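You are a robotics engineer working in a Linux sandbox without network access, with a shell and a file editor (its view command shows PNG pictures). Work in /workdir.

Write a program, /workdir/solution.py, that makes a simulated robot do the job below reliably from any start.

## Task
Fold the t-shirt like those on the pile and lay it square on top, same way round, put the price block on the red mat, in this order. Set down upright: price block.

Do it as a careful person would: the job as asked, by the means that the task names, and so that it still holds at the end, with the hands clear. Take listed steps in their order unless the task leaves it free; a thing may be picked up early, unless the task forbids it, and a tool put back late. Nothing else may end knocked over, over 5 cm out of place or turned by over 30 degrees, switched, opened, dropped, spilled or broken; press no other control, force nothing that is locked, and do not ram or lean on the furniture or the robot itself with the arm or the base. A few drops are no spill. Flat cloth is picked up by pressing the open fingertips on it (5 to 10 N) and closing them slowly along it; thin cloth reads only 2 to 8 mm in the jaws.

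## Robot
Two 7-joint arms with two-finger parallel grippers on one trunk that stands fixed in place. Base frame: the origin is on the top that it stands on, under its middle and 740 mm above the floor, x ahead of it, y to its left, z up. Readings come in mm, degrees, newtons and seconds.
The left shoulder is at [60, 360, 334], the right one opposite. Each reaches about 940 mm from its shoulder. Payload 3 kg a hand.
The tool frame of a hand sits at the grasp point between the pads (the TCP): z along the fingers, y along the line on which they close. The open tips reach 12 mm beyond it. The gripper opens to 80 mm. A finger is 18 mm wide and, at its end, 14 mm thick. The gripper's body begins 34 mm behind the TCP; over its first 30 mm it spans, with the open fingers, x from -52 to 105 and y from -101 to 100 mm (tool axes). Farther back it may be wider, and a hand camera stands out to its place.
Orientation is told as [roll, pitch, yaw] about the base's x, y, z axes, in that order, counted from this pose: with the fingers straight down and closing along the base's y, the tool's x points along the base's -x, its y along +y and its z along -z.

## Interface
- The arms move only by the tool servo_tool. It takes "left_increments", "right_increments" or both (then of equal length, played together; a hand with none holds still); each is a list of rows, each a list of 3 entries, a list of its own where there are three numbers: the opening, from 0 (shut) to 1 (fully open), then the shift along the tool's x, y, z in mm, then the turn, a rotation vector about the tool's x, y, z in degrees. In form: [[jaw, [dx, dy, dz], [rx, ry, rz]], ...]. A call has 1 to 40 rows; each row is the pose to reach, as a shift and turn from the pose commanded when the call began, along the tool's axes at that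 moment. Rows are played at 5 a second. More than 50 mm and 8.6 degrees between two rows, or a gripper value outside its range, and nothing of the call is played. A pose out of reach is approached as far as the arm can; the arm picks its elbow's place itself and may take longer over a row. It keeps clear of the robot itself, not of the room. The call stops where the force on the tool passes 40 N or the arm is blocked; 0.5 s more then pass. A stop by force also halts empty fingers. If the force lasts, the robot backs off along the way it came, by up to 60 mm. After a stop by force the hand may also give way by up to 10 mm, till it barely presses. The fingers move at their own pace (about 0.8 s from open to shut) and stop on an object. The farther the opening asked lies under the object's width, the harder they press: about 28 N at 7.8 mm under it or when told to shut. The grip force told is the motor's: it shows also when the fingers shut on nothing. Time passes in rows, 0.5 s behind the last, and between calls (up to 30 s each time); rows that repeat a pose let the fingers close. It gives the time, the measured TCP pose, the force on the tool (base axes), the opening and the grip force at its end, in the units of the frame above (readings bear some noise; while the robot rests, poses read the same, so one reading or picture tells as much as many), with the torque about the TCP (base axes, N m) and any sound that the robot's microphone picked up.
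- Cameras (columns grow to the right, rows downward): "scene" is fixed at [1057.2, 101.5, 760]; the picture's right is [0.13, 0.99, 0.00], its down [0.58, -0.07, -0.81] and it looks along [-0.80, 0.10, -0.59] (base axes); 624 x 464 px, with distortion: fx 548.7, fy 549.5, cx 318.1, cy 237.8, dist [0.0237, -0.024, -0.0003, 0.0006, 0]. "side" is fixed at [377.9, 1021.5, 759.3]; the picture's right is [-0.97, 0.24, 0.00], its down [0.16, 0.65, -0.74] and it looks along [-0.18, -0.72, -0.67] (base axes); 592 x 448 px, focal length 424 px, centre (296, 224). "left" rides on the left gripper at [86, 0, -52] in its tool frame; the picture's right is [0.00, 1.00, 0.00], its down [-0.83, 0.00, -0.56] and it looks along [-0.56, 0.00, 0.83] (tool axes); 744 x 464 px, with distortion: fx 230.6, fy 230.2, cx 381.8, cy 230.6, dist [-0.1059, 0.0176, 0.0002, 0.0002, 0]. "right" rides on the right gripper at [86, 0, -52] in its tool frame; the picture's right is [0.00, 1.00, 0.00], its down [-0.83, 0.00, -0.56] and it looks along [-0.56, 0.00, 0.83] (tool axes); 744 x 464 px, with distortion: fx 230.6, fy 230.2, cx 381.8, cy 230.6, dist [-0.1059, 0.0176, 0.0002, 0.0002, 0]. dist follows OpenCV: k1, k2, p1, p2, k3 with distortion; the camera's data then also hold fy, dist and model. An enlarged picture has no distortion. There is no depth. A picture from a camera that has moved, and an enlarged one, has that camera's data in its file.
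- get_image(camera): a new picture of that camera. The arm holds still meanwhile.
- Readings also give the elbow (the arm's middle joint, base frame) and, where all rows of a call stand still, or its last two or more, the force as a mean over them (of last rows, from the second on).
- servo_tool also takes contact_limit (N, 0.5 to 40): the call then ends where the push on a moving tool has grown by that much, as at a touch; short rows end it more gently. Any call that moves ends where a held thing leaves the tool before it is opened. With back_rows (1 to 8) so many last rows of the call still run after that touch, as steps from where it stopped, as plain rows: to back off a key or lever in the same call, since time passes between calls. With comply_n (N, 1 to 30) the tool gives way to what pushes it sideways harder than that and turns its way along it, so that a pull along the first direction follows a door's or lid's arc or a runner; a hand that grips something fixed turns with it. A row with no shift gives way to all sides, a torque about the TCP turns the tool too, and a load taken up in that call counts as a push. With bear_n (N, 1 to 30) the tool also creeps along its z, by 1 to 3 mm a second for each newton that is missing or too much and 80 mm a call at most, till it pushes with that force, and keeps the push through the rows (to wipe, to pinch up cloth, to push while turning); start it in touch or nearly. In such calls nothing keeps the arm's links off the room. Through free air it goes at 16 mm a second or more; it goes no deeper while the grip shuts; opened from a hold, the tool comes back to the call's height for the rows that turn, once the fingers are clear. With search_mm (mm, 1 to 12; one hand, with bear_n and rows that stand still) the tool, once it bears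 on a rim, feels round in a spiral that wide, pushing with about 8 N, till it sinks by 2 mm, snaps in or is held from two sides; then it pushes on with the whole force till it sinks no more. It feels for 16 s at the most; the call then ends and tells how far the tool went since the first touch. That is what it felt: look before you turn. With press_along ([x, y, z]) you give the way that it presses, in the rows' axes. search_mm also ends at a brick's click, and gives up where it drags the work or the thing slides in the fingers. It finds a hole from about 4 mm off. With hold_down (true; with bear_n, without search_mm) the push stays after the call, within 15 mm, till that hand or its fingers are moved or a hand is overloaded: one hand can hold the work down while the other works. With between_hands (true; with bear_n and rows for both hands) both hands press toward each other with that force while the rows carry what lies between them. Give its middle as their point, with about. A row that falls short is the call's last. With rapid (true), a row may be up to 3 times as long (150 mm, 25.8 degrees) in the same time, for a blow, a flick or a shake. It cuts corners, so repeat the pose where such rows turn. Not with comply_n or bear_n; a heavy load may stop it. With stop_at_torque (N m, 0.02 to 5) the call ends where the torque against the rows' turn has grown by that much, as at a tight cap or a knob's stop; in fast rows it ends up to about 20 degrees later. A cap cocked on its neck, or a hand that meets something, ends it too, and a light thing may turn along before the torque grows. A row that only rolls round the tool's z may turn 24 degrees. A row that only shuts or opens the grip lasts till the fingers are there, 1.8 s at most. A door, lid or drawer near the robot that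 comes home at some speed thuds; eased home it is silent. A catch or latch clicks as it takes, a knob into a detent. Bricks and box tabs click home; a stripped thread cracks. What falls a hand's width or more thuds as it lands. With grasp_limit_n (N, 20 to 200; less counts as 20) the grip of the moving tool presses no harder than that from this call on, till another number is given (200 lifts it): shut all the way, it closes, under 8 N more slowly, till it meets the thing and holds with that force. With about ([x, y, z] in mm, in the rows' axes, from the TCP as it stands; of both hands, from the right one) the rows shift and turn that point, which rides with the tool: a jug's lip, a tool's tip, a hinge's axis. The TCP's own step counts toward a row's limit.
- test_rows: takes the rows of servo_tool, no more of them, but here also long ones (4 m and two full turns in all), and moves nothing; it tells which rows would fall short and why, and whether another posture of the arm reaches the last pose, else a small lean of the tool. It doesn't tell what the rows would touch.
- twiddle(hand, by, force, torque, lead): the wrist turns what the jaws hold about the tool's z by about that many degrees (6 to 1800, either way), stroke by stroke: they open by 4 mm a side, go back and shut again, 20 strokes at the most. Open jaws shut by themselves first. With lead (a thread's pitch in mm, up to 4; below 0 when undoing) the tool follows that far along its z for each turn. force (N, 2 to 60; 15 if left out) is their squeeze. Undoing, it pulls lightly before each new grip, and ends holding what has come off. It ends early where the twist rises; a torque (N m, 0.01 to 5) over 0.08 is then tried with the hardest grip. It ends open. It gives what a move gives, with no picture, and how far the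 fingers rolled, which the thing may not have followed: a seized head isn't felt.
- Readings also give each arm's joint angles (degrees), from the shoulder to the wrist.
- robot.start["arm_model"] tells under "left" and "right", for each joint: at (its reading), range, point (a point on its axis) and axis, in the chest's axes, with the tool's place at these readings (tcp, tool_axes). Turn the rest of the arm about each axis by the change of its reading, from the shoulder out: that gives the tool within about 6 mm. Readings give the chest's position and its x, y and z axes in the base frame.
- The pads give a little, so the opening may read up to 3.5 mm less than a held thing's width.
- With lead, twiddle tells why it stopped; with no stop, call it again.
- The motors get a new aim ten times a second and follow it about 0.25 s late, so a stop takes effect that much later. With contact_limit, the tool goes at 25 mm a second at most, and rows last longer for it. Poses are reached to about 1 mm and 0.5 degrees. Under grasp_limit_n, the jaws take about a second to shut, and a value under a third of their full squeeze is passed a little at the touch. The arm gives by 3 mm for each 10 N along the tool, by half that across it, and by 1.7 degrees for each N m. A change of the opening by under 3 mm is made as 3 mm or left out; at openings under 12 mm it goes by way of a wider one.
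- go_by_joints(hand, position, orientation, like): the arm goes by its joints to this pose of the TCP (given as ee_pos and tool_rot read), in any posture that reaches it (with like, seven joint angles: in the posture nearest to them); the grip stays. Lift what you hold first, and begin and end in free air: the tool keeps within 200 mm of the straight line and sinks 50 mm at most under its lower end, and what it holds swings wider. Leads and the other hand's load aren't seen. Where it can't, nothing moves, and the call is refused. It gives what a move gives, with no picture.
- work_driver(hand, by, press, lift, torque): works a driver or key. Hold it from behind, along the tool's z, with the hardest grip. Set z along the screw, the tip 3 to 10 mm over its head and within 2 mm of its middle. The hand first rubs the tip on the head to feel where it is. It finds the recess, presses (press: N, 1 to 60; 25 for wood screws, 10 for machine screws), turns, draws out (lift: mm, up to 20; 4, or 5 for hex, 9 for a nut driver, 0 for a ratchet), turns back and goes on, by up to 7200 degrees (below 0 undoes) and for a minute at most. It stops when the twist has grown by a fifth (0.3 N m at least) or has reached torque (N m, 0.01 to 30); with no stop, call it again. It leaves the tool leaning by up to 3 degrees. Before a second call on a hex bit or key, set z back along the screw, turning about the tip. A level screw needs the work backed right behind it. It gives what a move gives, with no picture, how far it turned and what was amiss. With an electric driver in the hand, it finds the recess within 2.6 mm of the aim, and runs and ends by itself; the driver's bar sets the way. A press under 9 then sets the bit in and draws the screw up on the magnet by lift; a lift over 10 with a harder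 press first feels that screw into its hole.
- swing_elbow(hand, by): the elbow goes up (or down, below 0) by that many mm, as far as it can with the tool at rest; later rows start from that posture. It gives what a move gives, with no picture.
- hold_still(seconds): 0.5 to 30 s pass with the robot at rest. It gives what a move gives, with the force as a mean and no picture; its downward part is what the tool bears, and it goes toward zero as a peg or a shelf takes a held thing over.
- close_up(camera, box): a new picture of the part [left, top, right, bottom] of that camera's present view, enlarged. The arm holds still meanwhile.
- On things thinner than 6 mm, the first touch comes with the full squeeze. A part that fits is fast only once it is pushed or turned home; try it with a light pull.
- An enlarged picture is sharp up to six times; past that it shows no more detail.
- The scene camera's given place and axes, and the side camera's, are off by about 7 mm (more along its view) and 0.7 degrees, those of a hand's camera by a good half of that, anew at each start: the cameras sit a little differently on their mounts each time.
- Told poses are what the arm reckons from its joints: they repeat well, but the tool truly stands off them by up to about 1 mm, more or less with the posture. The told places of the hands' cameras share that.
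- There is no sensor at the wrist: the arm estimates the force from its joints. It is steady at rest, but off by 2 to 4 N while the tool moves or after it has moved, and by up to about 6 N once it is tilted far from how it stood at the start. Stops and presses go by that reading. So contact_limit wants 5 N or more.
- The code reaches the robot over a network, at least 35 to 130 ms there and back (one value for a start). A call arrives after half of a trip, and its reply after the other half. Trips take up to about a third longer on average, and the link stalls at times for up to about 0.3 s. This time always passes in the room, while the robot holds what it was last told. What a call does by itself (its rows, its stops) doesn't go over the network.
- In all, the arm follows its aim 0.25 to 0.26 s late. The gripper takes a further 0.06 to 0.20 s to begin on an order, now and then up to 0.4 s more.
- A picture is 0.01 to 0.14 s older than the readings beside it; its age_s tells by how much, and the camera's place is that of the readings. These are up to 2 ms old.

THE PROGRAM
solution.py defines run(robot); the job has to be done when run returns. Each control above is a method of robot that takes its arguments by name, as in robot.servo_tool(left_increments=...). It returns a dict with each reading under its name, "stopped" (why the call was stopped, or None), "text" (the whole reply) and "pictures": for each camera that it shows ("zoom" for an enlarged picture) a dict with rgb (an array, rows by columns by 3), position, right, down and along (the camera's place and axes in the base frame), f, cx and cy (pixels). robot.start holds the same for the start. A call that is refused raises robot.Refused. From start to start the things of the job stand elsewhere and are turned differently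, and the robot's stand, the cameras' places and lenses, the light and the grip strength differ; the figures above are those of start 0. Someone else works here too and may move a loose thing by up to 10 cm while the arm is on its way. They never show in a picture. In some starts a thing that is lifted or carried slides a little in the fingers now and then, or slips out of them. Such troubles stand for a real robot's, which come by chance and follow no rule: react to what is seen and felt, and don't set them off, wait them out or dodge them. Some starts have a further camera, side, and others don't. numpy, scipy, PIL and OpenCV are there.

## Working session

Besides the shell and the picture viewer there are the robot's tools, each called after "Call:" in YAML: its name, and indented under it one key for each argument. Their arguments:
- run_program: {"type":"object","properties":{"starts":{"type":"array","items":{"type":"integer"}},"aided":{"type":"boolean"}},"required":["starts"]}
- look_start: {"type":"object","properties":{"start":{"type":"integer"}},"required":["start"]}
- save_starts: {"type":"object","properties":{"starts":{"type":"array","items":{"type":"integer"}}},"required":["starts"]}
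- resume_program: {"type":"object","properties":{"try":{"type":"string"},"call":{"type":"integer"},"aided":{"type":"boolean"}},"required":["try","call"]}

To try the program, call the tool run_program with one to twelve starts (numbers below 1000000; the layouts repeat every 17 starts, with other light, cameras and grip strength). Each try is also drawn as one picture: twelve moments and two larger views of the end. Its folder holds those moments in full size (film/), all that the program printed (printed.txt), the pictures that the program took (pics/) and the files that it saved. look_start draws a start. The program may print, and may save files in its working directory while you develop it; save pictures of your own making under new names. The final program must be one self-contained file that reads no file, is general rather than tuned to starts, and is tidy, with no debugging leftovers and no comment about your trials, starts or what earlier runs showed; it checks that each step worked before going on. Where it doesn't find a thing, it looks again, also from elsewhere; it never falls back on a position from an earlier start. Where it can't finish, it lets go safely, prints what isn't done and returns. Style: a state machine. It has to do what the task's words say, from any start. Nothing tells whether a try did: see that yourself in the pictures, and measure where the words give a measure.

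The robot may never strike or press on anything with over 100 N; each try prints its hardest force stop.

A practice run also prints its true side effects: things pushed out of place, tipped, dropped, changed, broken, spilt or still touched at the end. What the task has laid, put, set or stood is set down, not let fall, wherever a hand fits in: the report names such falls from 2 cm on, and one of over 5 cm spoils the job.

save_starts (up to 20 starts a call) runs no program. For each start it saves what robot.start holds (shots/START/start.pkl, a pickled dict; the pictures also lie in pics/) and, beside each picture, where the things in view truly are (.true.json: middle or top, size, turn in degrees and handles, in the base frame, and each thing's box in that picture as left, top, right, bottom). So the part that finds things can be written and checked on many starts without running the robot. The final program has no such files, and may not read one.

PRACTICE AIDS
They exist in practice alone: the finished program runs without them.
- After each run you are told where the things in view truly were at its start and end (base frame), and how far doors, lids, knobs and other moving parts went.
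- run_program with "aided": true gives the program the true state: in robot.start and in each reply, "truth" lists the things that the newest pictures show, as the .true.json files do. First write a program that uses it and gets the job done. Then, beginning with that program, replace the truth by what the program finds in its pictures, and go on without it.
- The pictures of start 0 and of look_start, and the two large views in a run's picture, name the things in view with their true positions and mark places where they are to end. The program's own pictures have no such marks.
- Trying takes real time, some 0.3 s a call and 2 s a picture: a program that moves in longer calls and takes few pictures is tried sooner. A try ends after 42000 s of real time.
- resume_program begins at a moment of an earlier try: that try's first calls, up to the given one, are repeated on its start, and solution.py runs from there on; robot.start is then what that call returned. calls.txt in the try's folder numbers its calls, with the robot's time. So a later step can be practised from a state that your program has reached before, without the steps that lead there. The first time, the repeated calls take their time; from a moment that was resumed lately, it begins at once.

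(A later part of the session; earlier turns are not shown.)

```bash
cd /workdir && cat src/50_job.py
```

```text
# ---------------------------------------------------------------------------- the job

class Job:
    """The state machine. Each state is a method that does one step, checks it and names the next state."""

    PINCH_OPENING, PINCH_FORCE = 0.4, 7.0

    def __init__(self, robot):
        self.body = Body(robot)
        self.grey = {}
        self.edge = None
        self.pile = None
        self.shirt_place = None
        self.holder = None
        self.layout = None

    # ------------------------------------------------------------------------ looking

    def picture(self, camera):
        picture = Picture(self.body.call("get_image", camera=camera)["pictures"][camera], self.grey.get(camera))
        self.grey[camera] = picture.grey
        return picture

    def look_down(self, xy, height=490.0, hand=None):
        """A picture from a hand's camera that looks straight down on a place."""
        hand = hand or ("left" if xy[1] > -150 else "right")
        yaws = (0, 45, -45, 90, -90)
        options = [[Way(at(xy + 42 * direction(yaw), height - 91), tool(yaw, 34))] for yaw in yaws]
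        self.body.begin(self.body.plan({hand: options}, {hand: [0.4 * abs(yaw) for yaw in yaws]}))
        if self.body.jaw[hand] < 1:
            self.body.move({hand: [Way(jaw=1.0, rows=2)]})
        return self.picture(hand)

    def search(self, name, finder, near=None, height=490.0):
        """Looks for a thing where it was last seen, then all along the table."""
        places = [np.array([300.0, y]) for y in (620, 0, -400, 330)]
        for place in ([] if near is None else [near]) + places:
            found = finder(self.look_down(place, height if place is near else 490.0))
            if found is not None and np.linalg.norm(found.centre - place) > 0.3 * height:
                found = finder(self.look_down(self.within_view(found.centre), height))
            if found is not None:
                return found
        raise Setback("the %s was not found" % name)

    def within_view(self, xy):
        return np.array([max(xy[0], 170.0), xy[1]])

    def see_shirt(self, z=4.0):
        shirt = self.search("shirt", lambda picture: find_shirt(picture, self.edge, self.pile, z), self.shirt_place)
        self.shirt_place = np.array([np.clip(shirt.centre[0], 260, 400), shirt.centre[1]])
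        return shirt

    # ------------------------------------------------------------------------ gripping

    def shut(self, hands, **options):
        """Shuts the grippers and checks that each has cloth in it."""
        for _ in range(3):
            ways = {hand: [Way(jaw=self.body.jaw[hand] / 2), Way(jaw=0)] for hand in hands}
            if self.body.move(ways, may_stop=True, **options):
                break
        if not all(map(self.body.holds, hands)):
            self.body.move({hand: [Way(jaw=0.5, rows=2)] for hand in hands}, may_stop=True)
            raise Setback("the fingers shut on nothing")

    def pinch(self, plan):
        """Begins a plan whose second waypoint lies just above flat cloth, and pinches the cloth up there."""
        self.body.begin(plan)
        self.body.move({hand: [Way(ways[1].position + 20 * UP, jaw=self.PINCH_OPENING), Way(ways[1].position, step=20)]
                        for hand, ways in plan.ways.items()})
        self.body.move({hand: [Way(rows=5)] for hand in plan.ways}, bear_n=self.PINCH_FORCE)
        self.shut(list(plan.ways), bear_n=self.PINCH_FORCE)

    def carry(self, ways):
        """Moves hands that hold cloth, and checks that those that stay shut still hold it."""
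        self.body.move(ways)
        if any(self.body.jaw[hand] == 0 and not self.body.holds(hand) for hand in ways):
            raise Setback("the cloth slipped out of the fingers")

    # ------------------------------------------------------------------------ states: getting to know the table

    def survey(self):
        self.look_down(np.array([300.0, -400.0]))
        self.look_down(np.array([300.0, 330.0]))
        self.edge = self.body.room.front_edge = self.measure_front_edge()
        self.pile = self.search("pile", lambda picture: find_pile(picture, self.edge))
        self.shirt_place = np.array([280.0, 0.0])
        return self.lift_sleeve

    def measure_front_edge(self):
        for y in (0.0, 300.0, -300.0):
            seen = find_front_edge(self.look_down(np.array([610.0, y]), 260))
            if seen is not None:
                return self.feel_front_edge(seen, 250.0)
        raise Setback("the table's front edge was not found")

    def feel_front_edge(self, seen, y):
        """Touches the table's rim with the side of the shut fingers."""
        start = np.array([seen + 9 + 16, y, FINGERTIP - 14])
        self.body.room.front_edge = seen
        self.body.begin(self.body.plan({"left": [[Way(start + [10, 0, 90], tool(0))]]}))
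        self.body.move({"left": [Way(jaw=0), Way(start, step=25), Way(rows=2)]})
        touched = not self.body.move({"left": [Way(start - [30, 0, 0], step=1.6)]}, may_stop=True, contact_limit=7)
        felt = self.body.position("left")[0] - 9
        print("edge seen", seen, "felt", felt, touched, self.body.force("left"))
        self.body.move({"left": [Way(start), Way(start + [0, 0, 90], jaw=1.0)]})
        return felt if touched and abs(felt - seen) < 13 else seen

    # ------------------------------------------------------------------------ states: from the heap to a flat shirt

    HANG = np.array([350.0, -140.0, 690.0])

    def lift_sleeve(self):
        """Takes the heap's flattest protruding end, a sleeve, and lets the shirt hang from it."""
        shirt = self.see_shirt(10.0)
        pictures = [self.look_down(np.array([max(shirt.centre[0], 230) + x, shirt.centre[1] + y]), height, hand)
                    for x, y, height, hand in ((0, 0, 450, "left"), (90, 330, 380, "left"), (90, -330, 380, "right"))]
        tip, outward = self.choose_lobe(find_lobes(pictures, shirt))
        spot, turns = tip - 24 * outward, (0, 180, 25, -25, 155, -155, 45, -45, 135, -135)
        options = [[Way(at(spot, 100), tool(heading(outward) + a), 0.5), Way(at(spot, 14.5), step=8),
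                    Way(at(spot, 200)), Way(self.HANG)] for a in turns]
        plan = self.body.plan({"right": options}, {"right": [0.4 * abs(wrap(a, 180)) for a in turns]})
        self.body.begin(plan)
        self.body.move({"right": [Way(at(spot, 30), jaw=0.5), plan.ways["right"][1]]})
        self.shut(["right"])
        self.holder = "right"
        self.carry(plan.part(2))
        return self.take_other_sleeve

    def choose_lobe(self, lobes):
        return lobes[0][:2]

    def see_tips(self, hand, backward=False):
        """Looks at the hanging shirt from three places with the free hand's camera."""
        side, holder = SIDE[hand], self.body.position(self.holder)
        places = [(235, 110, 20), (130, 205, 10), (20, 235, 0)][::-1 if backward else 1]
        ways = [Way(at(holder[:2] + [x, side * y], holder[2] - 420), tool(side * (90 - a), -75), 1.0)
                for x, y, a in places]
        placed = [hand] if backward else []
        plan = self.body.plan({hand: [ways]}, placed=placed)
        if not placed:
            self.body.begin(plan)
        pictures = []
        for way in ways:
            if np.linalg.norm(way.position - self.body.position(hand)) > 10 or self.body.jaw[hand] < 1:
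                self.body.move({hand: [way]})
            pictures.append(self.picture(hand))
        tips = find_hanging_tips(pictures, holder)
        if not tips:
            raise Setback("the hanging shirt was not seen")
        return tips

    def choose_tip(self, tips, axis):
        return min(tips, key=lambda tip: tip[2] + np.linalg.norm(tip[:2] - axis))

    def spin(self, hand, angle):
        """Turns a hanging shirt about the vertical, whichever way round the wrist allows."""
        axes, angles = self.body.here(hand).axes, (angle, angle - 360 * np.sign(angle))
        options = [[Way(axes=turn(UP, a * k / 8) @ axes) for k in range(1, 9)] for a in angles]
        plan = self.body.plan({hand: options}, {hand: [0.05 * abs(a) for a in angles]}, placed=[hand])
        steps = int(abs(angles[plan.option[hand]]) / 20) + 1
        self.body.spin_by(hand, angles[plan.option[hand]], steps)

    def take_other_sleeve(self):
        """Takes the hanging shirt's other sleeve by its tip."""
        hand = OTHER[self.holder]
        side, axis = SIDE[hand], self.body.position(self.holder)[:2]
        tips = self.see_tips(hand)
        tip = self.choose_tip(tips, axis)
        free_side = self.free_side(tip, tips, axis)
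        if abs(wrap(free_side - 75 * side)) > 30:
            angle = wrap(75 * side - free_side)
            self.spin(self.holder, angle)
            expected = at(axis, 0) + turn(UP, angle) @ (tip - at(axis, 0))
            tips = self.see_tips(hand, backward=True)
            tip = self.match_tip(tips, expected)
            free_side = self.free_side(tip, tips, axis)
        goal, options = tip + 14 * UP, []
        bearings = side * np.array([45, 60, 75, 90, 105])
        for bearing in bearings:
            axes = tool(bearing, -80)
            options.append([Way(goal - 110 * axes[:, 2], axes, 0.8), Way(goal, step=25)])
        plan = self.body.plan({hand: options}, {hand: 0.4 * np.abs(wrap(bearings - free_side))}, placed=[hand])
        self.body.move(plan.ways)
        self.shut([hand])
        return self.spread_hem

    def match_tip(self, tips, expected):
        return min(tips, key=lambda tip: np.linalg.norm(tip - expected))

    @staticmethod
    def free_side(tip, tips, axis):
        """The heading from which a tip can be reached past the others."""
        away = sum((unit((tip - other)[:2]) for other in tips if other is not tip), np.zeros(2))
        return heading(unit(away) + unit(tip[:2] - axis))

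    def spread_hem(self):
        """Holds the shirt out by both sleeves and drags it down onto the table, so that the hem lies free."""
        near, far, options, costs = 165.0, min(self.edge - 65, 400), {}, {}
        for hand, side in SIDE.items():
            now = self.body.here(hand).axes
            upright = tool(heading(now[:, 1]) - 90)
            options[hand], costs[hand] = [], []
            for twist, tilt in itertools.product((0, -40, 40, -80, 80), (30, 45, 60)):
                def axes(share):
                    return turn([0, 1, 0], share * tilt) @ turn(UP, twist) @ upright
                y, lift = 180 * side, 0 if hand == self.holder else 30
                options[hand].append([
                    Way([340, y, 440 + lift], axes(0.4)), Way([near, y, 385 + lift], axes(1), step=35),
                    Way([near, y, 320 + lift], step=25), Way([near + 50, y, 235 + lift], step=25),
                    Way([near + 135, y, 145], axes(0.5), step=25), Way([far, 0.92 * y, 55], axes(0.2), step=25),
                    Way(jaw=0.6, rows=2), Way([far + 20, 0.92 * y, 170])])
                costs[hand].append(0.15 * abs(twist) + 0.1 * tilt)
        plan = self.body.plan(options, costs, placed=HANDS)
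        self.carry(plan.part(0, 1))
        self.watch()
        self.carry(plan.part(1))
        self.shirt_place = np.array([300.0, 0.0])
        return self.lay_flat

    def lay_flat(self):
        """Lifts the shirt by its hem corners and draws it over the front edge, toward the robot."""
        corners, straight = find_hem(self.see_shirt())
        if straight < 190 or not 235 < np.linalg.norm(corners[0] - corners[1]) < 345:
            raise Setback("the hem does not lie free")
        across = unit(corners[0] - corners[1])
        inward, yaw = -leftward(across), heading(across) - 90
        edge, options, costs = self.edge, {}, {}
        for (hand, side), corner in zip(SIDE.items(), corners):
            spot, y, end = corner - 22 * side * across + 22 * inward, 134 * side, edge - 338
            options[hand], costs[hand] = [], []
            for first, last in itertools.product((0, 8, 15), (15, 25, 35)):
                options[hand].append([
                    Way(at(spot, 65), jaws_along_x(side, first, yaw=yaw)), Way(at(spot, 22 + 0.35 * first)),
                    Way([max(spot[0] + 60, edge - 140), (y + spot[1]) / 2, 170]),
                    Way([edge - 80, y, 330], jaws_along_x(side)), Way([edge - 30, y, 470]), Way([edge + 60, y, 450]),
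                    Way([edge + 60, y, 250]), Way([edge + 10, y, 80]),
                    Way([edge - 100, y, 45], jaws_along_x(side, last), step=35), Way([end, y, 22 + 0.4 * last], step=30),
                    Way(jaw=0.4, rows=3), Way([end + 10, y, 62], jaws_along_x(side, 40)), Way([end + 140, y, 130])])
                costs[hand].append(first + 0.2 * last)
        plan = self.body.plan(options, costs)
        self.pinch(plan)
        self.carry(plan.part(2, 6))
        self.watch()
        self.carry(plan.part(6))
        self.shirt_place = np.array([edge - 90, 0.0])
        return self.fold_sides

    # ------------------------------------------------------------------------ states: folding

    def fold_sides(self):
        shirt = self.see_shirt()
        self.layout = Layout(shirt)
        print("flat", self.layout.hem, heading(self.layout.along), self.layout.widths.min(), self.layout.widths.max(), self.layout.length)
        if self.layout.widths.min() < SHIRT_WIDTH - 45 or self.layout.length < SHIRT_LENGTH - 50:
            raise Setback("the shirt does not lie flat")
        for side in (1, -1):
            self.fold_side(side)
        return self.fold_in_half

    def fold_side(self, side):
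        """Two hands, one near the hem and one at the sleeve, turn a side over toward the middle."""
        layout, crease = self.layout, FOLDED_WIDTH / 2 - 2
        own = "left" if side > 0 else "right"
        near = max(50.0, 105 - layout.hem[0])
        far = min(312.0, self.edge - 45 - layout.hem[0])
        spots = {OTHER[own]: (near, layout.reach(side, near) - 13),
                 own: (far, min(layout.reach(side, far) - 22, 162))}
        options, costs = {}, {}
        for hand, (along, out) in spots.items():
            radius, options[hand], costs[hand] = out - crease, [], []
            for yaw, pitch in itertools.product((0, 180), (0, -12, 12, -22, 22)):
                spot = layout.point(along, side * out)
                ways = [Way(at(spot, 70), tool(heading(layout.along) + yaw, pitch)), Way(at(spot, 22))]
                for angle in range(30, 181, 30):
                    x, z = direction(angle)
                    ways.append(Way(at(layout.point(along, side * (crease + radius * x)),
                                       18 + 0.85 * radius * z + (6 if angle > 140 else 0)), step=20))
                end = ways[-1].position - at(15 * side * layout.across, 0)
                ways += [Way(jaw=0.45, rows=3), Way(end + 10 * UP, step=12), Way(end + at(10 * layout.along, 50)),
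                         Way(end + at(90 * layout.along, 90))]
                options[hand].append(ways)
                costs[hand].append(0.3 * abs(pitch))
        plan = self.body.plan(options, costs)
        self.pinch(plan)
        self.carry(plan.part(2))

    def fold_in_half(self):
        """Takes the shoulders where they overhang the front edge and folds them back onto the hem."""
        strip = Layout(self.see_shirt(8.0))
        print("strip", strip.hem, heading(strip.along), strip.widths.min(), strip.widths.max(), strip.length)
        edge, yaw = self.edge, heading(strip.along)
        gripped = (edge - strip.hem[0]) / strip.along[0]
        crease = edge + 12
        radius = gripped - 192
        end = crease - (206 - (SHIRT_LENGTH + 5 - gripped))
        options, costs = {}, {}
        for hand, side in SIDE.items():
            y = strip.point(gripped, 72 * side)[1]
            options[hand], costs[hand] = [], []
            for last, swing in itertools.product((-25, -12, 0, 12), (0, 8, 16)):
                def way(x, z, tilt, **more):
                    axes = jaws_along_x(side, tilt, -side * swing, yaw)
                    return Way(np.array([x, y + (x - edge) * np.tan(np.radians(yaw)), z]) - FINGERTIP * axes[:, 2], axes, **more)
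                ways = [way(edge + 45, 30, 62, jaw=1.0), way(edge + 2, 4, 62, step=15), way(edge + 40, 32, 50, step=20)]
                for angle, tilt, share in ((28, 35, 1.0), (55, 30, 0.96), (80, 25, 0.92), (105, 15, 0.88), (130, 10, 0.86)):
                    x, z = share * radius * direction(angle)
                    ways.append(way(crease + x, 10 + z, min(tilt, last + 25) if angle > 100 else tilt, step=30))
                ways += [way(end + 18, 75, last, step=25), way(end, 32, last, step=15), Way(jaw=0.5, rows=3),
                         way(end - 22, 42, last, step=10), way(end - 22, 100, last), way(end + 50, 160, last)]
                options[hand].append(ways)
                costs[hand].append(0.3 * (last + 25) + 0.6 * swing)
        plan = self.body.plan(options, costs)
        self.body.begin(plan)
        self.body.move(plan.part(0, 2))
        self.watch()
        self.shut(HANDS)
        self.carry(plan.part(2, 6))
        self.watch()
        self.carry(plan.part(6, 10))
        self.watch()
        self.carry(plan.part(10))
        self.shirt_place = np.array([edge - 60, strip.point(gripped)[1]])
        return self.stack

    # ------------------------------------------------------------------------ states: the pile and the price block

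    def stack(self):
        """Takes the folded shirt by its fold and lays it on the pile, collar first."""
        self.pile = self.search("pile", lambda picture: find_pile(picture, self.edge), self.within_view(self.pile.centre + [60, 0]))
        shirt = self.see_shirt(12.0)
        packet = Box.narrowest(shirt.outline, 0.0, 20.0)
        fold = packet.point(packet.length / 2)
        print("packet", packet.centre, packet.angle, packet.width, packet.length, "overhang", fold[0] - self.edge, "pile", self.pile.centre, self.pile.angle, self.pile.width, self.pile.length)
        if fold[0] < self.edge + 8:
            raise Setback("the fold does not overhang the front edge")
        held = fold[0] - self.edge - 2
        grip = np.array([self.edge + 2, fold[1], 8.0])
        front = self.pile.point((FOLDED_LENGTH + packet.length) / 4 - held)
        options = []
        for side, tilt, carried in itertools.product((1, -1), (20, 35), (0, 20)):
            def way(tip, tilt, yaw, **more):
                axes = jaws_along_x(side, tilt, -30, yaw)
                return Way(tip - FINGERTIP * axes[:, 2], axes, **more)

            def over_pile(back, up, tilt, **more):
                return way(at(front - back * self.pile.along, PILE_HEIGHT + up), tilt, self.pile.angle, **more)
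            options.append([
                way(grip + [45, 20, 28], 60, packet.angle, jaw=1.0), way(grip, 60, packet.angle, step=15),
                way(grip + [-10, 0, 50], 45, 0, step=20), way(grip + [-50, 0, 150], 20, 0, step=25),
                way(grip + [-70, 30, 290], carried, 0, step=25), way(np.array([390, 400, 335]), carried, self.pile.angle, step=30),
                over_pile(20, 275, tilt, step=30), over_pile(205, 235, tilt, step=25), over_pile(200, 195, tilt, step=15),
                over_pile(160, 168, tilt, step=15), over_pile(95, 120, 35, step=20), over_pile(40, 62, 40, step=20),
                over_pile(0, 24, 45, step=15), Way(jaw=0.5, rows=3), over_pile(-45, 34, 45, step=15), over_pile(-70, 150, 45)])
        plan = self.body.plan({"left": options})
        self.body.begin(plan)
        self.body.move(plan.part(0, 2))
        self.watch()
        self.shut(["left"])
        self.carry(plan.part(2, 5))
        self.watch()
        self.carry(plan.part(5, 9))
        self.watch()
        self.carry(plan.part(9, 13))
        self.watch()
        self.carry(plan.part(13))
        self.look_down(self.within_view(self.pile.centre + [60, 0]))
        return None

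    def watch(self):
        pass
```

```bash
cd /workdir && cat dev/e13.py dev/devtools.py dev/fakeA.py dev/piles.py mk.sh
```

```text
class Dev(Job):
    def watch(self):
        for c in ("scene","side"):
            if c in self.body.robot.start["pictures"]: self.body.call("get_image",camera=c)
        tshirt(self.body)
    def look_down(self,*a,**k):
        p=super().look_down(*a,**k); return p
    def choose_lobe(self,lobes):
        t=tshirt(self.body); c=np.array(t["own_corners"][3][:2])
        print("lobes",*[(l[0].astype(int).tolist(),round(heading(l[1])),round(l[2]),round(float(l[3]),2),"d=%d"%np.linalg.norm(l[0]-c)) for l in lobes])
        return min(lobes,key=lambda l:np.linalg.norm(l[0]-c))[:2]
    def true_tip(self,tips,own):
        t=tshirt(self.body); c=np.array(t["own_corners"][2]); best=min(tips,key=lambda p:np.linalg.norm(p-c))
        print("tips",[p.astype(int).tolist() for p in tips],"own choice", "RIGHT" if own is best else "WRONG","err",best-c); return best
    def choose_tip(self,tips,axis): return self.true_tip(tips,super().choose_tip(tips,axis))
    def match_tip(self,tips,e): print("expected",e); return self.true_tip(tips,super().match_tip(tips,e))
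    def see_shirt(self,*a):
        s=super().see_shirt(*a); tshirt(self.body); return s
def run(robot):
    job=Dev(Logged(robot)); state=job.survey; job.watch()
    try:
        while state:
            print("STATE",state.__name__,"call",job.body.robot.n); state=state()
    except Setback as e: print("SETBACK",e); job.watch()
import time, pickle, builtins, sys
def print(*a,**k):
    with open("dev.txt","a") as f, np.printoptions(precision=0,suppress=True): builtins.print(*[round(float(x),1) if isinstance(x,(float,np.floating)) else x for x in a],file=f)
class Logged:
    def __init__(self, robot):
        self._r = robot; self.start = robot.start; self.Refused = robot.Refused; self.n=0; self.t=robot.start["clock"]
    def __getattr__(self, name):
        def call(**kw):
            t=time.time()
            r = getattr(self._r, name)(**kw)
            self.n+=1
            with open("log.pkl", "ab") as f: pickle.dump((name, kw, {k: v for k, v in r.items() if k != "pictures"}), f)
            if "clock" in r and name not in ("get_image","close_up"):
                hs=[h for h in HANDS if h+"_increments" in kw or kw.get("hand")==h]
                print("  #%d %s t=%.0f (+%.1f, real %.0f)"%(self.n,name[:5],r["clock"],r["clock"]-self.t,time.time()-t), *["%s %s %s F%s gap %s/%s"%(h[0].upper(),np.round(r[h+"_ee_pos"]).astype(int).tolist(),np.round(r[h+"_tool_rot"]).astype(int).tolist(),np.round(r[h+"_contact_force"]).astype(int).tolist(),r[h+"_finger_gap"],r[h+"_grip_force"]) for h in hs], "STOP "+r["stopped"][:110] if r["stopped"] else "")
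            self.t=r.get("clock",self.t)
            return r
        return call
def tshirt(b):
    ts=[t for t in b.reading.get("truth",[]) if t["name"]=="yellow t-shirt"]
    if ts: b.known=ts[0]; print("  truth",*[np.array(ts[0][k]).astype(int).tolist() for k in ("own_corners","neck","top_z")],ts[0]["lies_open"])
    return getattr(b,"known",None)
def explain(b,name,p):
    room=b.room; out=[]; name=sys._getframe(2).f_code.co_name
    for hand,q in p.postures.items():
        arm=room.arms[hand]; centres,radii=arm.spheres(q),arm.radii
        moving,wrist,foot=arm.link>=2,arm.link>=5,arm.link<=1
        c,r=centres[:,moving],radii[moving]; fixed=np.vstack([room.TRUNK,room.things])
        own=np.linalg.norm(centres[:,wrist,None]-centres[:,None,foot],axis=3)
        d=dict(trunk=(np.linalg.norm(c[:,:,None]-fixed[:,:3],axis=3)-r[:,None]-fixed[:,3]),back=(c[:,:,0]-r)-room.back_wall,side=(c[:,:,1]-r)-room.side_walls[0],
          table=3*(np.hypot(np.maximum(c[:,:-1,0]-room.front_edge,0),np.maximum(c[:,:-1,2],0))-r[:-1]),joint=3*np.minimum(q-arm.low,arm.high-q),own=own-radii[wrist,None]-radii[foot],jerk=36-2*np.abs(np.diff(q,axis=0,prepend=q[:1]))+35)
        tcp=arm.pose(q)[0]
        for k,v in d.items():
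            if v.min()<15:
                i=np.unravel_index(v.argmin(),v.shape); out.append("%s.%s%s=%d@%s"%(hand[0],k,i[1]+1 if k in("joint","jerk") else "",v.min(),tcp[i[0]].astype(int).tolist()))
    if len(p.postures)==2:
        v=room.between(p.postures)
        if v.min()<25: out.append("between=%d@%s"%(v.min(),room.arms["left"].pose(p.postures["left"])[0][v.argmin()].astype(int).tolist()))
    if name!="look_down" or p.clearance<15: print("PLAN",name,round(p.clearance),{h[0]:int(o) for h,o in p.option.items()},*out)
"""fakeA.py N EDGE: runs the states with made-up sightings, to check the kinematics"""
from fake import *
from piles import layout
G={}; exec(open('/workdir/solution.py').read(),G); G['print']=print; g=type('g',(),G)
n=int(sys.argv[1]); edge=float(sys.argv[2]); L=layout(n or 17); os.chdir('/tmp')
f=Fake(G,n); f.room.front_edge=edge; job=g.Job(f); job.edge=job.body.room.front_edge=edge
def rect(c,a,l,w):
    v=g.direction(a); u=g.leftward(v); return np.array([np.array(c)+i*l/2*v+j*w/2*u for i,j in ((1,1),(1,-1),(-1,-1),(-1,1))])
def patch(*polys):
    grid=g.Grid((0,600),(-650,400)); m=np.zeros(grid.xy.shape[:2],np.uint8)
    for p in polys: g.cv2.fillPoly(m,[((p-grid.origin)/2)[:,::-1].astype(np.int32)],1)
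    return g.Patch(grid,m>0)
pile=g.Box(rect(L['pile']['centre'][:2],L['pile']['yaw']-90,229,189),L['pile']['yaw']-90); job.pile=pile
G['find_pile']=lambda *a:pile
t=L['yellow t-shirt']; c=np.array(t['centre'][:2]); s3=np.array(t['own_corners'][3][:2]); o=g.unit(s3-c)
G['find_lobes']=lambda *a:[(s3+30*o,o,10,0.3)]
G['find_hanging_tips']=lambda p,h:[h+[-30,-30,-430],h+[40,-60,-420]] if not hasattr(job,'spun') else [h+[20,45,-430],h+[-40,20,-420]]
sp=job.spin
def spin(*a): job.spun=1; sp(*a)
job.spin=spin
hem=edge-338-35
shapes={'lift_sleeve':patch(rect(c,0,200,220)),'lay_flat':patch(rect((280,-20),-8,200,295)),'fold_sides':patch(rect((hem+210,0),0,420,312),rect((hem+310,0),0,120,410)),'fold_in_half':patch(rect((hem+210,0),0,420,186)),'stack':patch(rect((edge+22-109,0),0,218,186))}
job.shirt_place=np.array([280.,0]); job.feel_front_edge(edge,250.)
state=job.lift_sleeve
while state:
    G['find_shirt']=lambda *a,k=state.__name__:shapes[k]
    state=state()
print('time',f.t)
import json,glob
def layout(n):
    out={}
    for f in glob.glob(f'/workdir/shots/{n}/pics/*.true.json'):
        for t in json.load(open(f))['things']:
            if t['name'].startswith('folded'):
                if t['centre'][2]>45: out['pile']=t
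            else: out[t['name']]=t
    return out
if __name__=='__main__':
    for n in list(range(17))+[17,34]:
        L=layout(n); p=L.get('pile'); print(n,p and (p['centre'][:2],p['yaw']),L['red mat']['top'][:2],L['price block']['centre'][:2],L['price block']['yaw'])
#!/bin/sh
# usage: mk.sh dev/file.py  -> builds solution.py from the library and an experiment
cd /workdir; cat src/[0-8]*.py dev/devtools.py "$@" > solution.py; python3 -m py_compile solution.py; rm -rf __pycache__
```

```bash
cd /workdir && cat dev/fake.py | head -80; cat dev/view.py dev/tops.py dev/lib.py | head -120; nproc; free -g
```

```text
"""Kinematic stand-in for the robot, to catch crashes and clearance trouble offline."""
import pickle, json, sys, os, numpy as np
class Refused(Exception): pass
class Fake:
    Refused=Refused
    def __init__(s,G,n,truth=None):
        s.G=G; s.start=pickle.load(open(f'/workdir/shots/{n}/start.pkl','rb'))
        s.start['truth']=json.load(open(f'/workdir/shots/{n}/pics/000_scene.true.json'))['things']
        s.arms={h:G['Arm'](s.start['arm_model'][h],np.array(s.start['chest position']),s.start['chest axes']) for h in G['HANDS']}
        s.room=G['Room'](s.arms); s.q={h:np.array(s.start[h+'_joint angles']) for h in s.arms}; s.jaw={h:1.0 for h in s.arms}; s.t=0; s.hook=truth
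    def read(s):
        r=dict(s.start); r['clock']=s.t; r['stopped']=None
        for h,a in s.arms.items():
            p,R=a.pose(s.q[h][None]); r[h+'_ee_pos']=p[0].tolist(); r[h+'_tool_rot']=s.G['tool_angles'](R[0]).tolist(); r[h+'_joint angles']=s.q[h].tolist(); r[h+'_finger_gap']=max(4,80*s.jaw[h])
        if s.hook: s.hook(s,r)
        return r
    def check(s,qs):
        n=max(len(v) for v in qs.values()); full={h:qs.get(h,np.tile(s.q[h],(n,1))) for h in s.arms}
        c={h:s.room.clearance(h,qs[h]).min() for h in qs}; c['between']=s.room.between(full).min()
        if min(c.values())<10: print('     !! clearance',{k:round(v) for k,v in c.items()})
        for h in qs: s.q[h]=qs[h][-1]
    def servo_tool(s,**kw):
        Rot=s.G['Rotation']; qs={}
        for h,a in s.arms.items():
            rows=kw.get(h+'_increments')
            if not rows: continue
            p,R=a.pose(s.q[h][None]); P=np.array([p[0]+R[0]@r[1] for r in rows]); A=np.array([R[0]@Rot.from_rotvec(r[2],degrees=True).as_matrix() for r in rows])
            q,m=a.follow(s.q[h][None],P[None],A[None]); qs[h]=q[0]; s.jaw[h]=rows[-1][0]; n=len(rows)
            if m[0]>4: print('     !! miss',h,m[0])
        s.check(qs); s.t+=0.2*n+0.5; return s.read()
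    def go_by_joints(s,hand,position,orientation,like):
        s.check({hand:np.linspace(s.q[hand],like,20)}); s.t+=3; return s.read()
    def get_image(s,camera): r=s.read(); r["pictures"]=s.start["pictures"]; return r
    def close_up(s,camera,box): r=s.read(); r['pictures']={'zoom':s.start['pictures'][camera]}; return r
    def hold_still(s,seconds): s.t+=seconds; return s.read()
if __name__=='__main__':
    G={}; exec(open('/workdir/solution.py').read(),G); os.chdir('/tmp')
    def hook(s,r):
        held=[h for h in s.arms if s.jaw[h]==0 and r[h+'_ee_pos'][2]>300]
        if held:
            p=np.array(r[held[0]+'_ee_pos']); sd=G['SIDE'][held[0]]
            t=dict(r['truth'][0]); t['own_corners']=[(p+[0,-70*sd,-d]).tolist() for d in (290,430,420,0)]; r['truth']=[t]
    f=Fake(G,int(sys.argv[1]),hook)
    if len(sys.argv)>2: f.start["truth"][0].update(eval(sys.argv[2]))
    G["run"](f)
"""view.py RUN idx... : tiles pictures; a suffix o makes a top view of the table"""
import sys,glob
from geo import *
ims=[]; n=3; sc=0.75; box=(0,540,-290,290); z=0; res=1.2
for a in sys.argv[1:]:
    if '=' in a: exec(a); continue
    if not a[0].isdigit() or '_start' in a: d=sorted(glob.glob('/workdir/runs/'+a.lstrip('r')+'*'))[-1]; continue
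    o=a.endswith('o'); k=a.rstrip('o')
    for f in sorted(glob.glob(d+'/pics/%03d_*.png'%int(k))):
        p=load(f)
        im=grid(ortho(p,*box,z,res),box[0],box[2],res) if o else cv2.resize(p['rgb'],None,fx=sc,fy=sc,interpolation=cv2.INTER_AREA).copy()
        cv2.putText(im,d.split('/')[-1][4:]+' '+f.split('/')[-1][:-4],(5,im.shape[0]-8),0,0.5,(255,0,255),2); ims.append(im)
save('/tmp/s.png',tile(ims,min(n,len(ims))))
"""tops.py RUN [k=v]: the straight-down wrist pictures of each start of a run, as top views"""
import sys,glob
from geo import *
res=2.0; box=(0,540,-290,290); sel=None; n=None; z=0; only=None
for a in sys.argv[2:]: exec(a)
rows=[]
for d in sorted(glob.glob('/workdir/runs/'+sys.argv[1]+'_*')):
    if only and int(d.split('start')[-1]) not in only: continue
    fs=[f for f in sorted(glob.glob(d+'/pics/*_left.png')+glob.glob(d+'/pics/*_right.png'))]
    ps=[(f,load(f)) for f in fs]; ps=[(f,p) for f,p in ps if p['along'][2]<-0.98 and abs(p['position'][1])<150]
    if sel: ps=[ps[i] for i in sel if -len(ps)<=i<len(ps)]
    ims=[]
    for f,p in ps:
        im=grid(ortho(p,*box,z,res),box[0],box[2],res); cv2.putText(im,d.split('start')[-1]+' '+f.split('/')[-1][:3],(5,im.shape[0]-8),0,0.5,(255,0,255),2); ims.append(im)
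    rows.append(ims)
m=max(map(len,rows))
save('/tmp/s.png',tile([im for r in rows for im in r+[np.zeros((2,2,3),np.uint8)]*(m-len(r))],n or m))
import glob,pickle,json,sys,os
exec("".join(open(f).read() for f in sorted(glob.glob('/workdir/src/[0-8]*.py'))))
def arms_of(n=8):
    s=pickle.load(open(f'/workdir/shots/{n}/start.pkl','rb'))
    return {h:Arm(s['arm_model'][h],np.array(s['chest position']),s['chest axes']) for h in HANDS}
def why(room,hand,q):
    self=room; arm=room.arms[hand]; q=np.atleast_2d(q)
    centres, radii = arm.spheres(q), arm.radii
    moving, wrist = arm.link >= 2, arm.link >= 5
    c, r = centres[:, moving], radii[moving]
    fixed = np.vstack([self.TRUNK, self.things])
    foot = arm.link <= 1
    own = np.linalg.norm(centres[:, wrist, None] - centres[:, None, foot], axis=3)
    return {k:int(v.min()) for k,v in dict(trunk=(np.linalg.norm(c[:, :, None] - fixed[:, :3], axis=3) - r[:, None] - fixed[:, 3]),back=(c[:, :, 0] - r) - self.back_wall,
      side=(c[:, :, 1] - r) - self.side_walls[0],table=3 * (centres[:, :-1, 2] - radii[:-1])[:, moving[:-1]],joint=3 * np.minimum(q - arm.low, arm.high - q),own=own - radii[wrist, None] - radii[foot]).items()}
def readlog(run):
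    out=[]
    with open(sorted(glob.glob('/workdir/runs/'+run+'/log.pkl')+glob.glob('/workdir/runs/'+run+'_*/log.pkl'))[0],'rb') as f:
        while True:
            try: out.append(pickle.load(f))
            except EOFError: return out
2
               total        used        free      shared  buff/cache   available
Mem:               3           0           3           0           0           3
Swap:              0           0           0
```

```bash
cd /workdir && ./mk.sh dev/e13.py && cd dev && python3 fakeA.py 0 432 2>&1 | tail -20 | cut -c1-250; python3 piles.py
```

```text
PLAN feel_front_edge 35 {'l': 0}
edge seen 432.0 felt 418.000003763323 False [0. 0. 0.]
PLAN lift_sleeve 30 {'r': 0}
PLAN see_tips 0 {'l': 0} l.joint7=0@[479, 64, 270]
     !! clearance {'left': 0, 'between': 206}
     !! clearance {'left': 0, 'between': 203}
PLAN spin 35 {'r': 0}
PLAN see_tips 0 {'l': 0} l.joint7=0@[370, 94, 270]
     !! clearance {'left': 8, 'between': 205}
Traceback (most recent call last):
  File "/workdir/dev/fakeA.py", line 27, in <module>
    state=state()
  File "<string>", line 983, in take_other_sleeve
  File "<string>", line 954, in see_tips
  File "<string>", line 338, in move
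Setback: a hand fell short of its pose
0 None [347.0, 515.0] [302.0, 683.0] -17.0
1 ([192.0, 558.0], 96.0) [347.0, 565.0] [311.0, 762.0] -114.0
2 ([64.0, 597.0], 91.0) [347.0, 565.0] [277.0, 688.0] -33.0
3 ([167.0, 654.0], 109.0) [347.0, 565.0] [372.0, 685.0] 116.0
4 ([109.0, 561.0], 71.0) [347.0, 515.0] [309.0, 718.0] -155.0
5 ([177.0, 574.0], 108.0) [397.0, 565.0] [399.0, 756.0] -127.0
6 ([130.0, 586.0], 83.0) [347.0, 565.0] [398.0, 606.0] 98.0
7 ([136.0, 565.0], 68.0) [397.0, 515.0] [326.0, 578.0] 95.0
8 ([212.0, 546.0], 87.0) [397.0, 465.0] [396.0, 600.0] 73.0
9 ([219.0, 36.0], 71.0) [397.0, 115.0] [372.0, 234.0] -26.0
10 ([105.0, 610.0], 103.0) [397.0, 565.0] [381.0, 722.0] 26.0
11 ([168.0, 563.0], 90.0) [347.0, 565.0] [329.0, 719.0] -167.0
12 ([145.0, 580.0], 69.0) [397.0, 515.0] [372.0, 766.0] -173.0
13 ([214.0, 557.0], 62.0) [397.0, 515.0] [425.0, 641.0] 118.0
14 ([149.0, 591.0], 75.0) [347.0, 565.0] [355.0, 674.0] -122.0
15 ([146.0, 572.0], 61.0) [347.0, 565.0] [384.0, 644.0] -89.0
16 ([178.0, 539.0], 78.0) [397.0, 465.0] [334.0, 724.0] 92.0
17 ([92.0, 570.0], 102.0) [347.0, 515.0] [302.0, 683.0] -17.0
34 ([92.0, 570.0], 102.0) [347.0, 515.0] [302.0, 684.0] -17.0
```

```bash
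cd /workdir && grep -n "def other_sleeve" -A32 dev/x.py dev/y.py dev/e12.py dev/e11.py | cut -c1-220 | head -90; grep -n "^def \|^class " dev/x.py dev/y.py dev/e12.py | cut -c1-120; ls runs
```

```text
dev/x.py:1:def topview(b,hand="left",xy=(270,0),z=440):
dev/x.py:6:def handle(b,grips,paths,jaw=0.45,z0=24,pitches=(0,20,-20,35),bear=7,pics=(),release=True,ends=None):
dev/x.py:31:def back(s,tilt,yaw=0): return turn(UP,yaw)@turn([0,1,0],tilt)@tool(-90*s)
dev/x.py:32:def look(b):
dev/x.py:36:def pileview(b,xy):
dev/x.py:38:def halffold(b,edge,mid,w,near,drag=90,tilt=85,zg=0,over=8):
dev/x.py:51:def transfer(b,fold,pile,L=229,tilt=30,endtilt=35):
dev/x.py:68:def spin_to(b,holder,tip,want):
dev/x.py:75:def air(b,holder,idx,inward=0,up=12):
dev/x.py:88:def spread(b,edge,w=190):
dev/x.py:103:def hemlay(b,t,edge,off=24,low=True,hx=None):
dev/x.py:126:def sidefold(b,s,t,half=95):
dev/x.py:132:def fold_side(b,s,m,v,half=95):
dev/y.py:1:def topview(b,hand="left",xy=(270,0),z=440):
dev/y.py:5:def back(s,tilt,yaw=0): return turn(UP,yaw)@turn([0,1,0],tilt)@tool(-90*s)
dev/y.py:6:def lean(tilt): return turn([0,1,0],tilt)
dev/y.py:7:def look(b):
dev/y.py:11:def pileview(b,xy):
dev/y.py:13:def spin_to(b,holder,tip,want):
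dev/y.py:20:def air(b,holder,idx,inward=0,up=12):
dev/y.py:33:def spread(b,edge,w=185):
dev/y.py:54:def hemlay(b,t,edge,mode,low):
dev/y.py:79:def frame_of(t):
dev/y.py:83:def fold_side(b,s,t,m,v,tilt,half=95,near=50):
dev/y.py:106:def grip(s,tilt,beta,yaw=0): return turn(UP,yaw)@turn([0,1,0],tilt)@turn([1,0,0],beta)@tool(-90*s)
dev/y.py:107:def halffold(b,edge,m,v,w=74,tilt=62,fold=None,held=22):
dev/y.py:126:def packet(pic):
dev/y.py:137:def transfer(b,fold,an,pile,tilt=60,deep=20,beta=-30):
dev/e12.py:3:def run(robot):
002_start0
003_start0
005_start0
005_start17
005_start34
005_start51
006_start0
007_start0
007_start10
007_start11
007_start13
007_start15
007_start5
007_start7
007_start8
008_start8
009_start8
010_start8
011_start0
011_start1
011_start10
011_start11
011_start2
011_start5
012_start11
013_start11
014_start8
015_start0
015_start1
015_start10
015_start13
015_start3
015_start5
015_start6
015_start8
```

```bash
cd /workdir && sed -n 1,160p dev/y.py | cut -c1-260; cat dev/e12.py | cut -c1-240
```

```text
def topview(b,hand="left",xy=(270,0),z=440):
    p=b.plan({hand:[[Way(at(np.array(xy)+[42,0],z),tool(0,34),1.0)]]},others={OTHER[hand]:b.rest_posture(OTHER[hand])})
    b.travel({hand:p.postures[hand][0],OTHER[hand]:b.rest_posture(OTHER[hand])})
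    b.last=b.picture(hand); return tshirt(b)
def back(s,tilt,yaw=0): return turn(UP,yaw)@turn([0,1,0],tilt)@tool(-90*s)
def lean(tilt): return turn([0,1,0],tilt)
def look(b):
    b.picture("scene"); t=tshirt(b)
    if "side" in b.robot.start["pictures"]: b.picture("side")
    return t
def pileview(b,xy):
    p=b.plan({"left":[[Way(at(np.array(xy)+42*direction(a),400),tool(a,34),1.0)] for a in (0,45,90)]}); b.begin(p); b.picture("left"); tshirt(b)
def spin_to(b,holder,tip,want):
    p=b.position(holder); d=wrap(want-heading(tip-p))
    arm=b.arms[holder]; q=b.posture(holder)[6]; s=np.sign(arm.axes[6]@UP)
    opts=[x for x in (d,d-360,d+360) if arm.low[6]+8<q+s*x<arm.high[6]-8] or [np.clip(q+s*d,arm.low[6]+8,arm.high[6]-8)*s-q*s]
    d=min(opts,key=abs); print("spin",round(d))
    R=b.axes(holder); n=int(abs(d)//20)+1
    b.move({holder:[Way(axes=turn(UP,d*(i+1)/n)@R) for i in range(n)]+[Way(rows=4)]})
def air(b,holder,idx,inward=0,up=12):
    g=OTHER[holder]; s=SIDE[holder]
    b.picture(holder); t=look(b); tip=np.array(t["own_corners"][idx])
    spin_to(b,holder,tip,-90*s)
    p=b.plan({g:[[Way([360,-260*s,260],tool(90*s,-75),1.0)]]}); b.begin(p)
    b.picture(g); t=look(b); tip=np.array(t["own_corners"][idx])
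    a=heading(b.position(holder)-tip)
    a=90*s+np.clip(wrap(a-90*s),-30,30)
    goal=tip+at(direction(a)*inward,up)
    R=tool(a,-80)
    b.move({g:[Way(goal-90*R[:,2],R,0.8),Way(goal,step=25)]}); b.picture(g)
    b.move({g:[Way(jaw=0,rows=3)]})
    return g,a
def spread(b,edge,w=185):
    b.rest(*HANDS); b.picture("scene"); b.picture("right")
    t=topview(b); b.rest("left"); c=np.array(t["own_corners"][3])[:2]; out=unit(c-np.array(t["centre"])[:2]); c=c+8*out
    hang=np.array([360,-90,690.])
    opts=[[Way(at(c,100),tool(heading(out)+d),0.5),Way(at(c,15)),Way(at(c,200)),Way(hang)] for d in (0,180,45,-45,135,-135)]
    p=b.plan({"right":opts},{"right":[0,0,10,10,10,10]}); explain(b,"pick",p); b.begin(p)
    b.move({"right":[Way(at(c,30),jaw=0.5),Way(at(c,14.5),step=8)]})
    b.move({"right":[Way(jaw=0,rows=2)]})
    b.move({"right":p.ways["right"][2:]+[Way(rows=3)]})
    g,a=air(b,"right",2)
    opts={}; costs={}; x0=edge-195
    for h,s in SIDE.items():
        R0=tool(a) if h==g else b.axes(h); opts[h]=[]; costs[h]=[]
        for tw in (0,-35,35,-70,70):
            for tl in (0,20,35):
                R=turn(UP,tw)@R0; T=lean(tl)@R
                opts[h].append([Way([350,s*w,450],R),Way([x0,s*(w-8),420],T),Way([x0,s*(w-8),350]),Way([x0+90,s*w,265],step=30),Way([x0+200,s*w,170],R,step=30),Way([edge-15,s*w,110],step=30),Way([edge-45,s*(w-15),50],step=30),Way(jaw=0.6,rows=2),Way([edge-35,s
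    p=b.plan(opts,costs,placed=HANDS); explain(b,"lay",p)
    b.move({h:w_[:1] for h,w_ in p.ways.items()}); look(b)
    b.move({h:w_[1:] for h,w_ in p.ways.items()})
    return topview(b)
def hemlay(b,t,edge,mode,low):
    c=np.array(t["own_corners"])[:2,:2]; c=c[np.argsort(-c[:,1])]
    u=unit(c[0]-c[1]); n=leftward(u)
    if n@(np.array(t["centre"][:2])-c[0])<0: n=-n
    a=wrap(heading(u)-90); opts={}; costs={}; hem=edge-378
    for h,s in SIDE.items():
        k=c[0 if s>0 else 1]; opts[h]=[]; costs[h]=[]
        for t0 in ((10,25) if mode=="along" else (0,10)):
          for tl in (15,25,35):
            if mode=="along":
                g=k-s*22*u+14*n; y=s*128; R=tool(0); G=tool(a,-t0); T=tool(0,-min(tl,25)); zt=22; g2=g-s*4*u; hx=hem+14
                tail=[Way([hx,y,22],T,step=25),Way(jaw=0.35,rows=3),Way([hx+5,y,50]),Way([hx+140,y,110])]
            else:
                g=g2=k-s*22*u+22*n; y=s*134; R=back(s,0); G=back(s,t0,a); T=back(s,tl); zt=22+0.3*t0; hx=hem+26
                tail=[Way([hx,y,22+0.4*tl],T,step=25),Way(jaw=0.4,rows=3),Way([hx+10,y,62],back(s,40)),Way([hx+140,y,130])]
            ws=[Way(at(g,60),G,0.4),Way(at(g2,zt)),Way([edge-130,(y+g[1])/2,170]),Way([edge-90,y,330],R),Way([edge-40,y,470]),Way([edge+60,y,450])]
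            ws+=[Way([edge+60,y,250]),Way([edge+10,y,80]),Way([edge-100,y,45],T,step=35)] if low else [Way([edge+45,y,380]),Way([edge-110,y,320],T),Way([edge-260,y,190],step=35)]
            opts[h].append(ws+tail); costs[h].append(0.2*tl+(t0 if mode!="along" else 0))
    p=b.plan(opts,costs); explain(b,"hem",p); b.begin(p)
    b.move({h:[Way(at(w[0].position,w[1].position[2]+20),jaw=0.4),Way(at(w[0].position,w[1].position[2]),step=20)] for h,w in p.ways.items()})
    b.move({h:[Way(rows=5)] for h in HANDS},bear_n=7)
    b.move({h:[Way(b.position(h)+at(w[1].position-w[0].position,0)*f,jaw=j) for f,j in ((0.5,0.2),(1,0))] for h,w in p.ways.items()},bear_n=7)
    b.move({h:w_[2:6] for h,w_ in p.ways.items()}); look(b)
    b.move({h:w_[6:] for h,w_ in p.ways.items()})
    return topview(b)
def frame_of(t):
    c=np.array(t["own_corners"])[:2,:2]; c=c[np.argsort(-c[:,1])]; neck=np.array(t["neck"][:2]); m=c.mean(0)
    v=leftward(unit(c[1]-c[0])); v=unit(v+unit(neck-m))
    return m,v
def fold_side(b,s,t,m,v,tilt,half=95,near=50):
    u=leftward(v)*s; own="left" if s>0 else "right"
    tips=np.array(t["own_corners"])[2:,:2]; dt=((tips-m)@u).max()
    pts={OTHER[own]:(near,157-13),own:(305,max(150,min((dt+120)/2,175)))}
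    opts={}; costs={}
    for h,(a,d) in pts.items():
        r=d-half+3; opts[h]=[]; costs[h]=[]
        for yaw in (0,180):
            for p1 in (0,-12,12,-22,22):
                def R(l): return turn(at(v,0),-s*l)@tool(heading(v)+yaw,p1)
                t0,t1=((10,-tilt) if tilt else (0,0))
                g=m+a*v+d*u
                ws=[Way(at(g,70),R(t0),0.4),Way(at(g,22+0.3*t0))]
                for i,k in enumerate(np.radians([30,60,90,120,150,180])):
                    ws.append(Way(at(m+a*v+u*(half-3+r*np.cos(k)),18+0.85*r*np.sin(k)+(6+0.3*tilt if i>=4 else 0)),R(t0+(t1-t0)*(i+1)/6),step=20))
                e=ws[-1].position
                ws+=[Way(e+[0,0,0.15*tilt],jaw=0.45,rows=3),Way(e+at(-u*(15 if h!=own else 0),10+0.15*tilt),step=12),Way(e+at(-u*15+v*10,50)),Way(e+at(-u*25+v*90,90))]
                opts[h].append(ws); costs[h].append(0.3*abs(p1))
    p=b.plan(opts,costs); explain(b,"side",p); b.begin(p)
    b.move({h:[Way(w[1].position+[0,0,20],jaw=0.4),Way(w[1].position,step=20)] for h,w in p.ways.items()})
    b.move({h:[Way(rows=5)] for h in HANDS},bear_n=7)
    b.move({h:[Way(jaw=0.2),Way(jaw=0)] for h in HANDS},bear_n=7)
    b.move({h:w_[2:] for h,w_ in p.ways.items()})
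def grip(s,tilt,beta,yaw=0): return turn(UP,yaw)@turn([0,1,0],tilt)@turn([1,0,0],beta)@tool(-90*s)
def halffold(b,edge,m,v,w=74,tilt=62,fold=None,held=22):
    """m: middle of the hem; the shoulders at w from the middle are 405 from it"""
    u=leftward(v); a=heading(v); fold=fold or edge+5; top=405-held
    def ways(s,et,beta):
        g=m+v*top+s*w*u; y=m[1]+s*w; xf=fold-10; r=207-held
        R=grip(s,tilt,-s*beta,a); z=R[:,2]
        out=[Way(at(g,8)-45*z+[0,0,5],R,1.0),Way(at(g,8),step=15)]
        out.append(Way(at(g+[40,0],40),grip(s,50,-s*beta),step=20))
        for an,tl,k in ((30,35,1.0),(55,30,0.95),(80,25,0.9),(105,15,0.86),(130,min(10,et+10),0.86),(155,et,0.92)):
            out.append(Way([xf+k*r*np.cos(np.radians(an)),y,20+k*r*np.sin(np.radians(an))],grip(s,tl,-s*beta),step=30))
        e=xf-r+8
        return out+[Way([e,y,48],step=20),Way(jaw=0.5,rows=3),Way([e-8,y,62],step=10),Way([e-8,y,110]),Way([e+60,y,160])]
    combos=[(et,beta) for et in (-25,-12,0,12) for beta in (0,8,16)]
    p=b.plan({h:[ways(s,*c) for c in combos] for h,s in SIDE.items()},{h:[0.3*(c[0]+25)+0.6*c[1] for c in combos] for h in HANDS}); explain(b,"half",p); b.begin(p)
    b.move({h:[Way(jaw=1.0),w_[1]] for h,w_ in p.ways.items()}); b.picture("left"); look(b)
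    b.move({h:[Way(jaw=0,rows=2)] for h in HANDS})
    b.move({h:w_[2:6] for h,w_ in p.ways.items()}); look(b)
    b.move({h:w_[6:10] for h,w_ in p.ways.items()}); look(b)
    b.move({h:w_[10:] for h,w_ in p.ways.items()})
def packet(pic):
    X,Y=np.meshgrid(np.arange(60,560,2.),np.arange(-250,250,2.),indexing="ij")
    uv=pic.project(np.stack([X,Y,np.full_like(X,10)],-1)).astype(np.float32)
    hsv=cv2.cvtColor(cv2.remap(pic.rgb,uv[...,0],uv[...,1],cv2.INTER_LINEAR),cv2.COLOR_RGB2HSV)
    m=ndimage.binary_opening((hsv[...,1]>95)&(hsv[...,2]>45),iterations=2)
    lab,n=ndimage.label(m)
    if not n: return np.array([430.,0]),0
    m=lab==np.argmax(np.bincount(lab.ravel())[1:])+1
    P=np.stack([X[m],Y[m]],1).astype(np.float32); c,sz,an=cv2.minAreaRect(P); an=wrap(an,90); v=direction(an); u=leftward(v)
    print("packet",np.round(c),np.round(np.ptp(P@v)),np.round(np.ptp(P@u)),round(an))
    return np.array(c)+v*((P-c)@v).max(),an
def transfer(b,fold,an,pile,tilt=60,deep=20,beta=-30):
    a=pile[2]-90; u=direction(a); c=np.array(pile[:2]); front=c+u*112; top=62
    opts=[]
    def P(d,z): return at(front+u*d,top+z)
    for s in (1,-1):
      for t0 in (20,35):
        for t1 in (0,20):
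          R=grip(s,tilt,beta,an); g=at(fold-deep*direction(an),14)
          opts.append([Way(g-50*R[:,2]+[0,0,5],R,1.0),Way(g,step=15),Way(g+[-10,0,50],grip(s,45,beta),step=20),Way(g+[-50,0,150],grip(s,20,beta),step=25),Way(at(fold+[-70,30],300),grip(s,t1,beta),step=25),Way([400,400,340],grip(s,t1,beta,a),step=30),
            Way(P(-30,290),grip(s,t0,beta,a),step=30),Way(P(-205,245),step=25),Way(P(-200,205),step=15),Way(P(-150,175),step=20),Way(P(-80,115),grip(s,35,beta,a),step=20),Way(P(-deep,34),grip(s,45,beta,a),step=20)])
    p=b.plan({"left":opts}); explain(b,"transfer",p)
    if p.clearance<-20: return
    b.travel({"left":p.postures["left"][0],"right":b.rest_posture("right")}); w=p.ways["left"]
    b.move({"left":[Way(jaw=1.0)]+w[1:2]}); look(b)
    b.move({"left":[Way(jaw=0,rows=2)]})
    b.move({"left":w[2:5]}); look(b)
    b.move({"left":w[5:9]}); look(b)
    b.move({"left":w[9:]}); look(b)
    b.move({"left":[Way(jaw=0.5,rows=3),Way(b.here("left").position+at(u*45,12),step=15),Way(b.here("left").position+at(u*70,150))]})
    pileview(b,c)
PILES={0:(92,570,102),1:(192,558,96),2:(64,597,91),3:(167,654,109),4:(109,561,71),5:(177,574,108),6:(130,586,83),7:(136,565,68),8:(212,546,87),10:(105,610,103),11:(168,563,90),12:(145,580,69),13:(214,557,62),14:(149,591,75),15:(146,572,61),
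KEYS={0: [233.0, -87.0], 1: [241.0, 34.0], 2: [146.0, 8.0], 3: [176.0, -32.0], 4: [179.0, -6.0], 5: [248.0, -52.0], 6: [213.0, 25.0], 7: [258.0, -45.0], 8: [254.0, -52.0], 9: [315.0, -424.0], 10: [217.0, -90.0], 11: [184.0, -61.0], 12: [241
def run(robot):
    robot=Logged(robot); b=Body(robot)
    c=np.array(tshirt(b)["centre"][:2]); n=min(KEYS,key=lambda k:np.linalg.norm(c-KEYS[k]))
    edge=480 if n in (5,7,8,9,10,12,13,16) else 430
    low,tilt={0:(True,0),1:(True,25),3:(False,0),6:(False,25),5:(True,0),8:(True,25),10:(False,0),13:(False,25)}.get(n,(True,0)); print("variant",n,edge,low,tilt)
    b.room.front_edge=edge
    t=spread(b,edge)
    t=hemlay(b,t,edge,"across",low)
    m,v=frame_of(t)
    fold_side(b,1,t,m,v,tilt); fold_side(b,-1,t,m,v,tilt)
    topview(b)
    halffold(b,edge,m,v); t=topview(b)
    fold,an=packet(b.last)
    transfer(b,fold,an,PILES[n])
```

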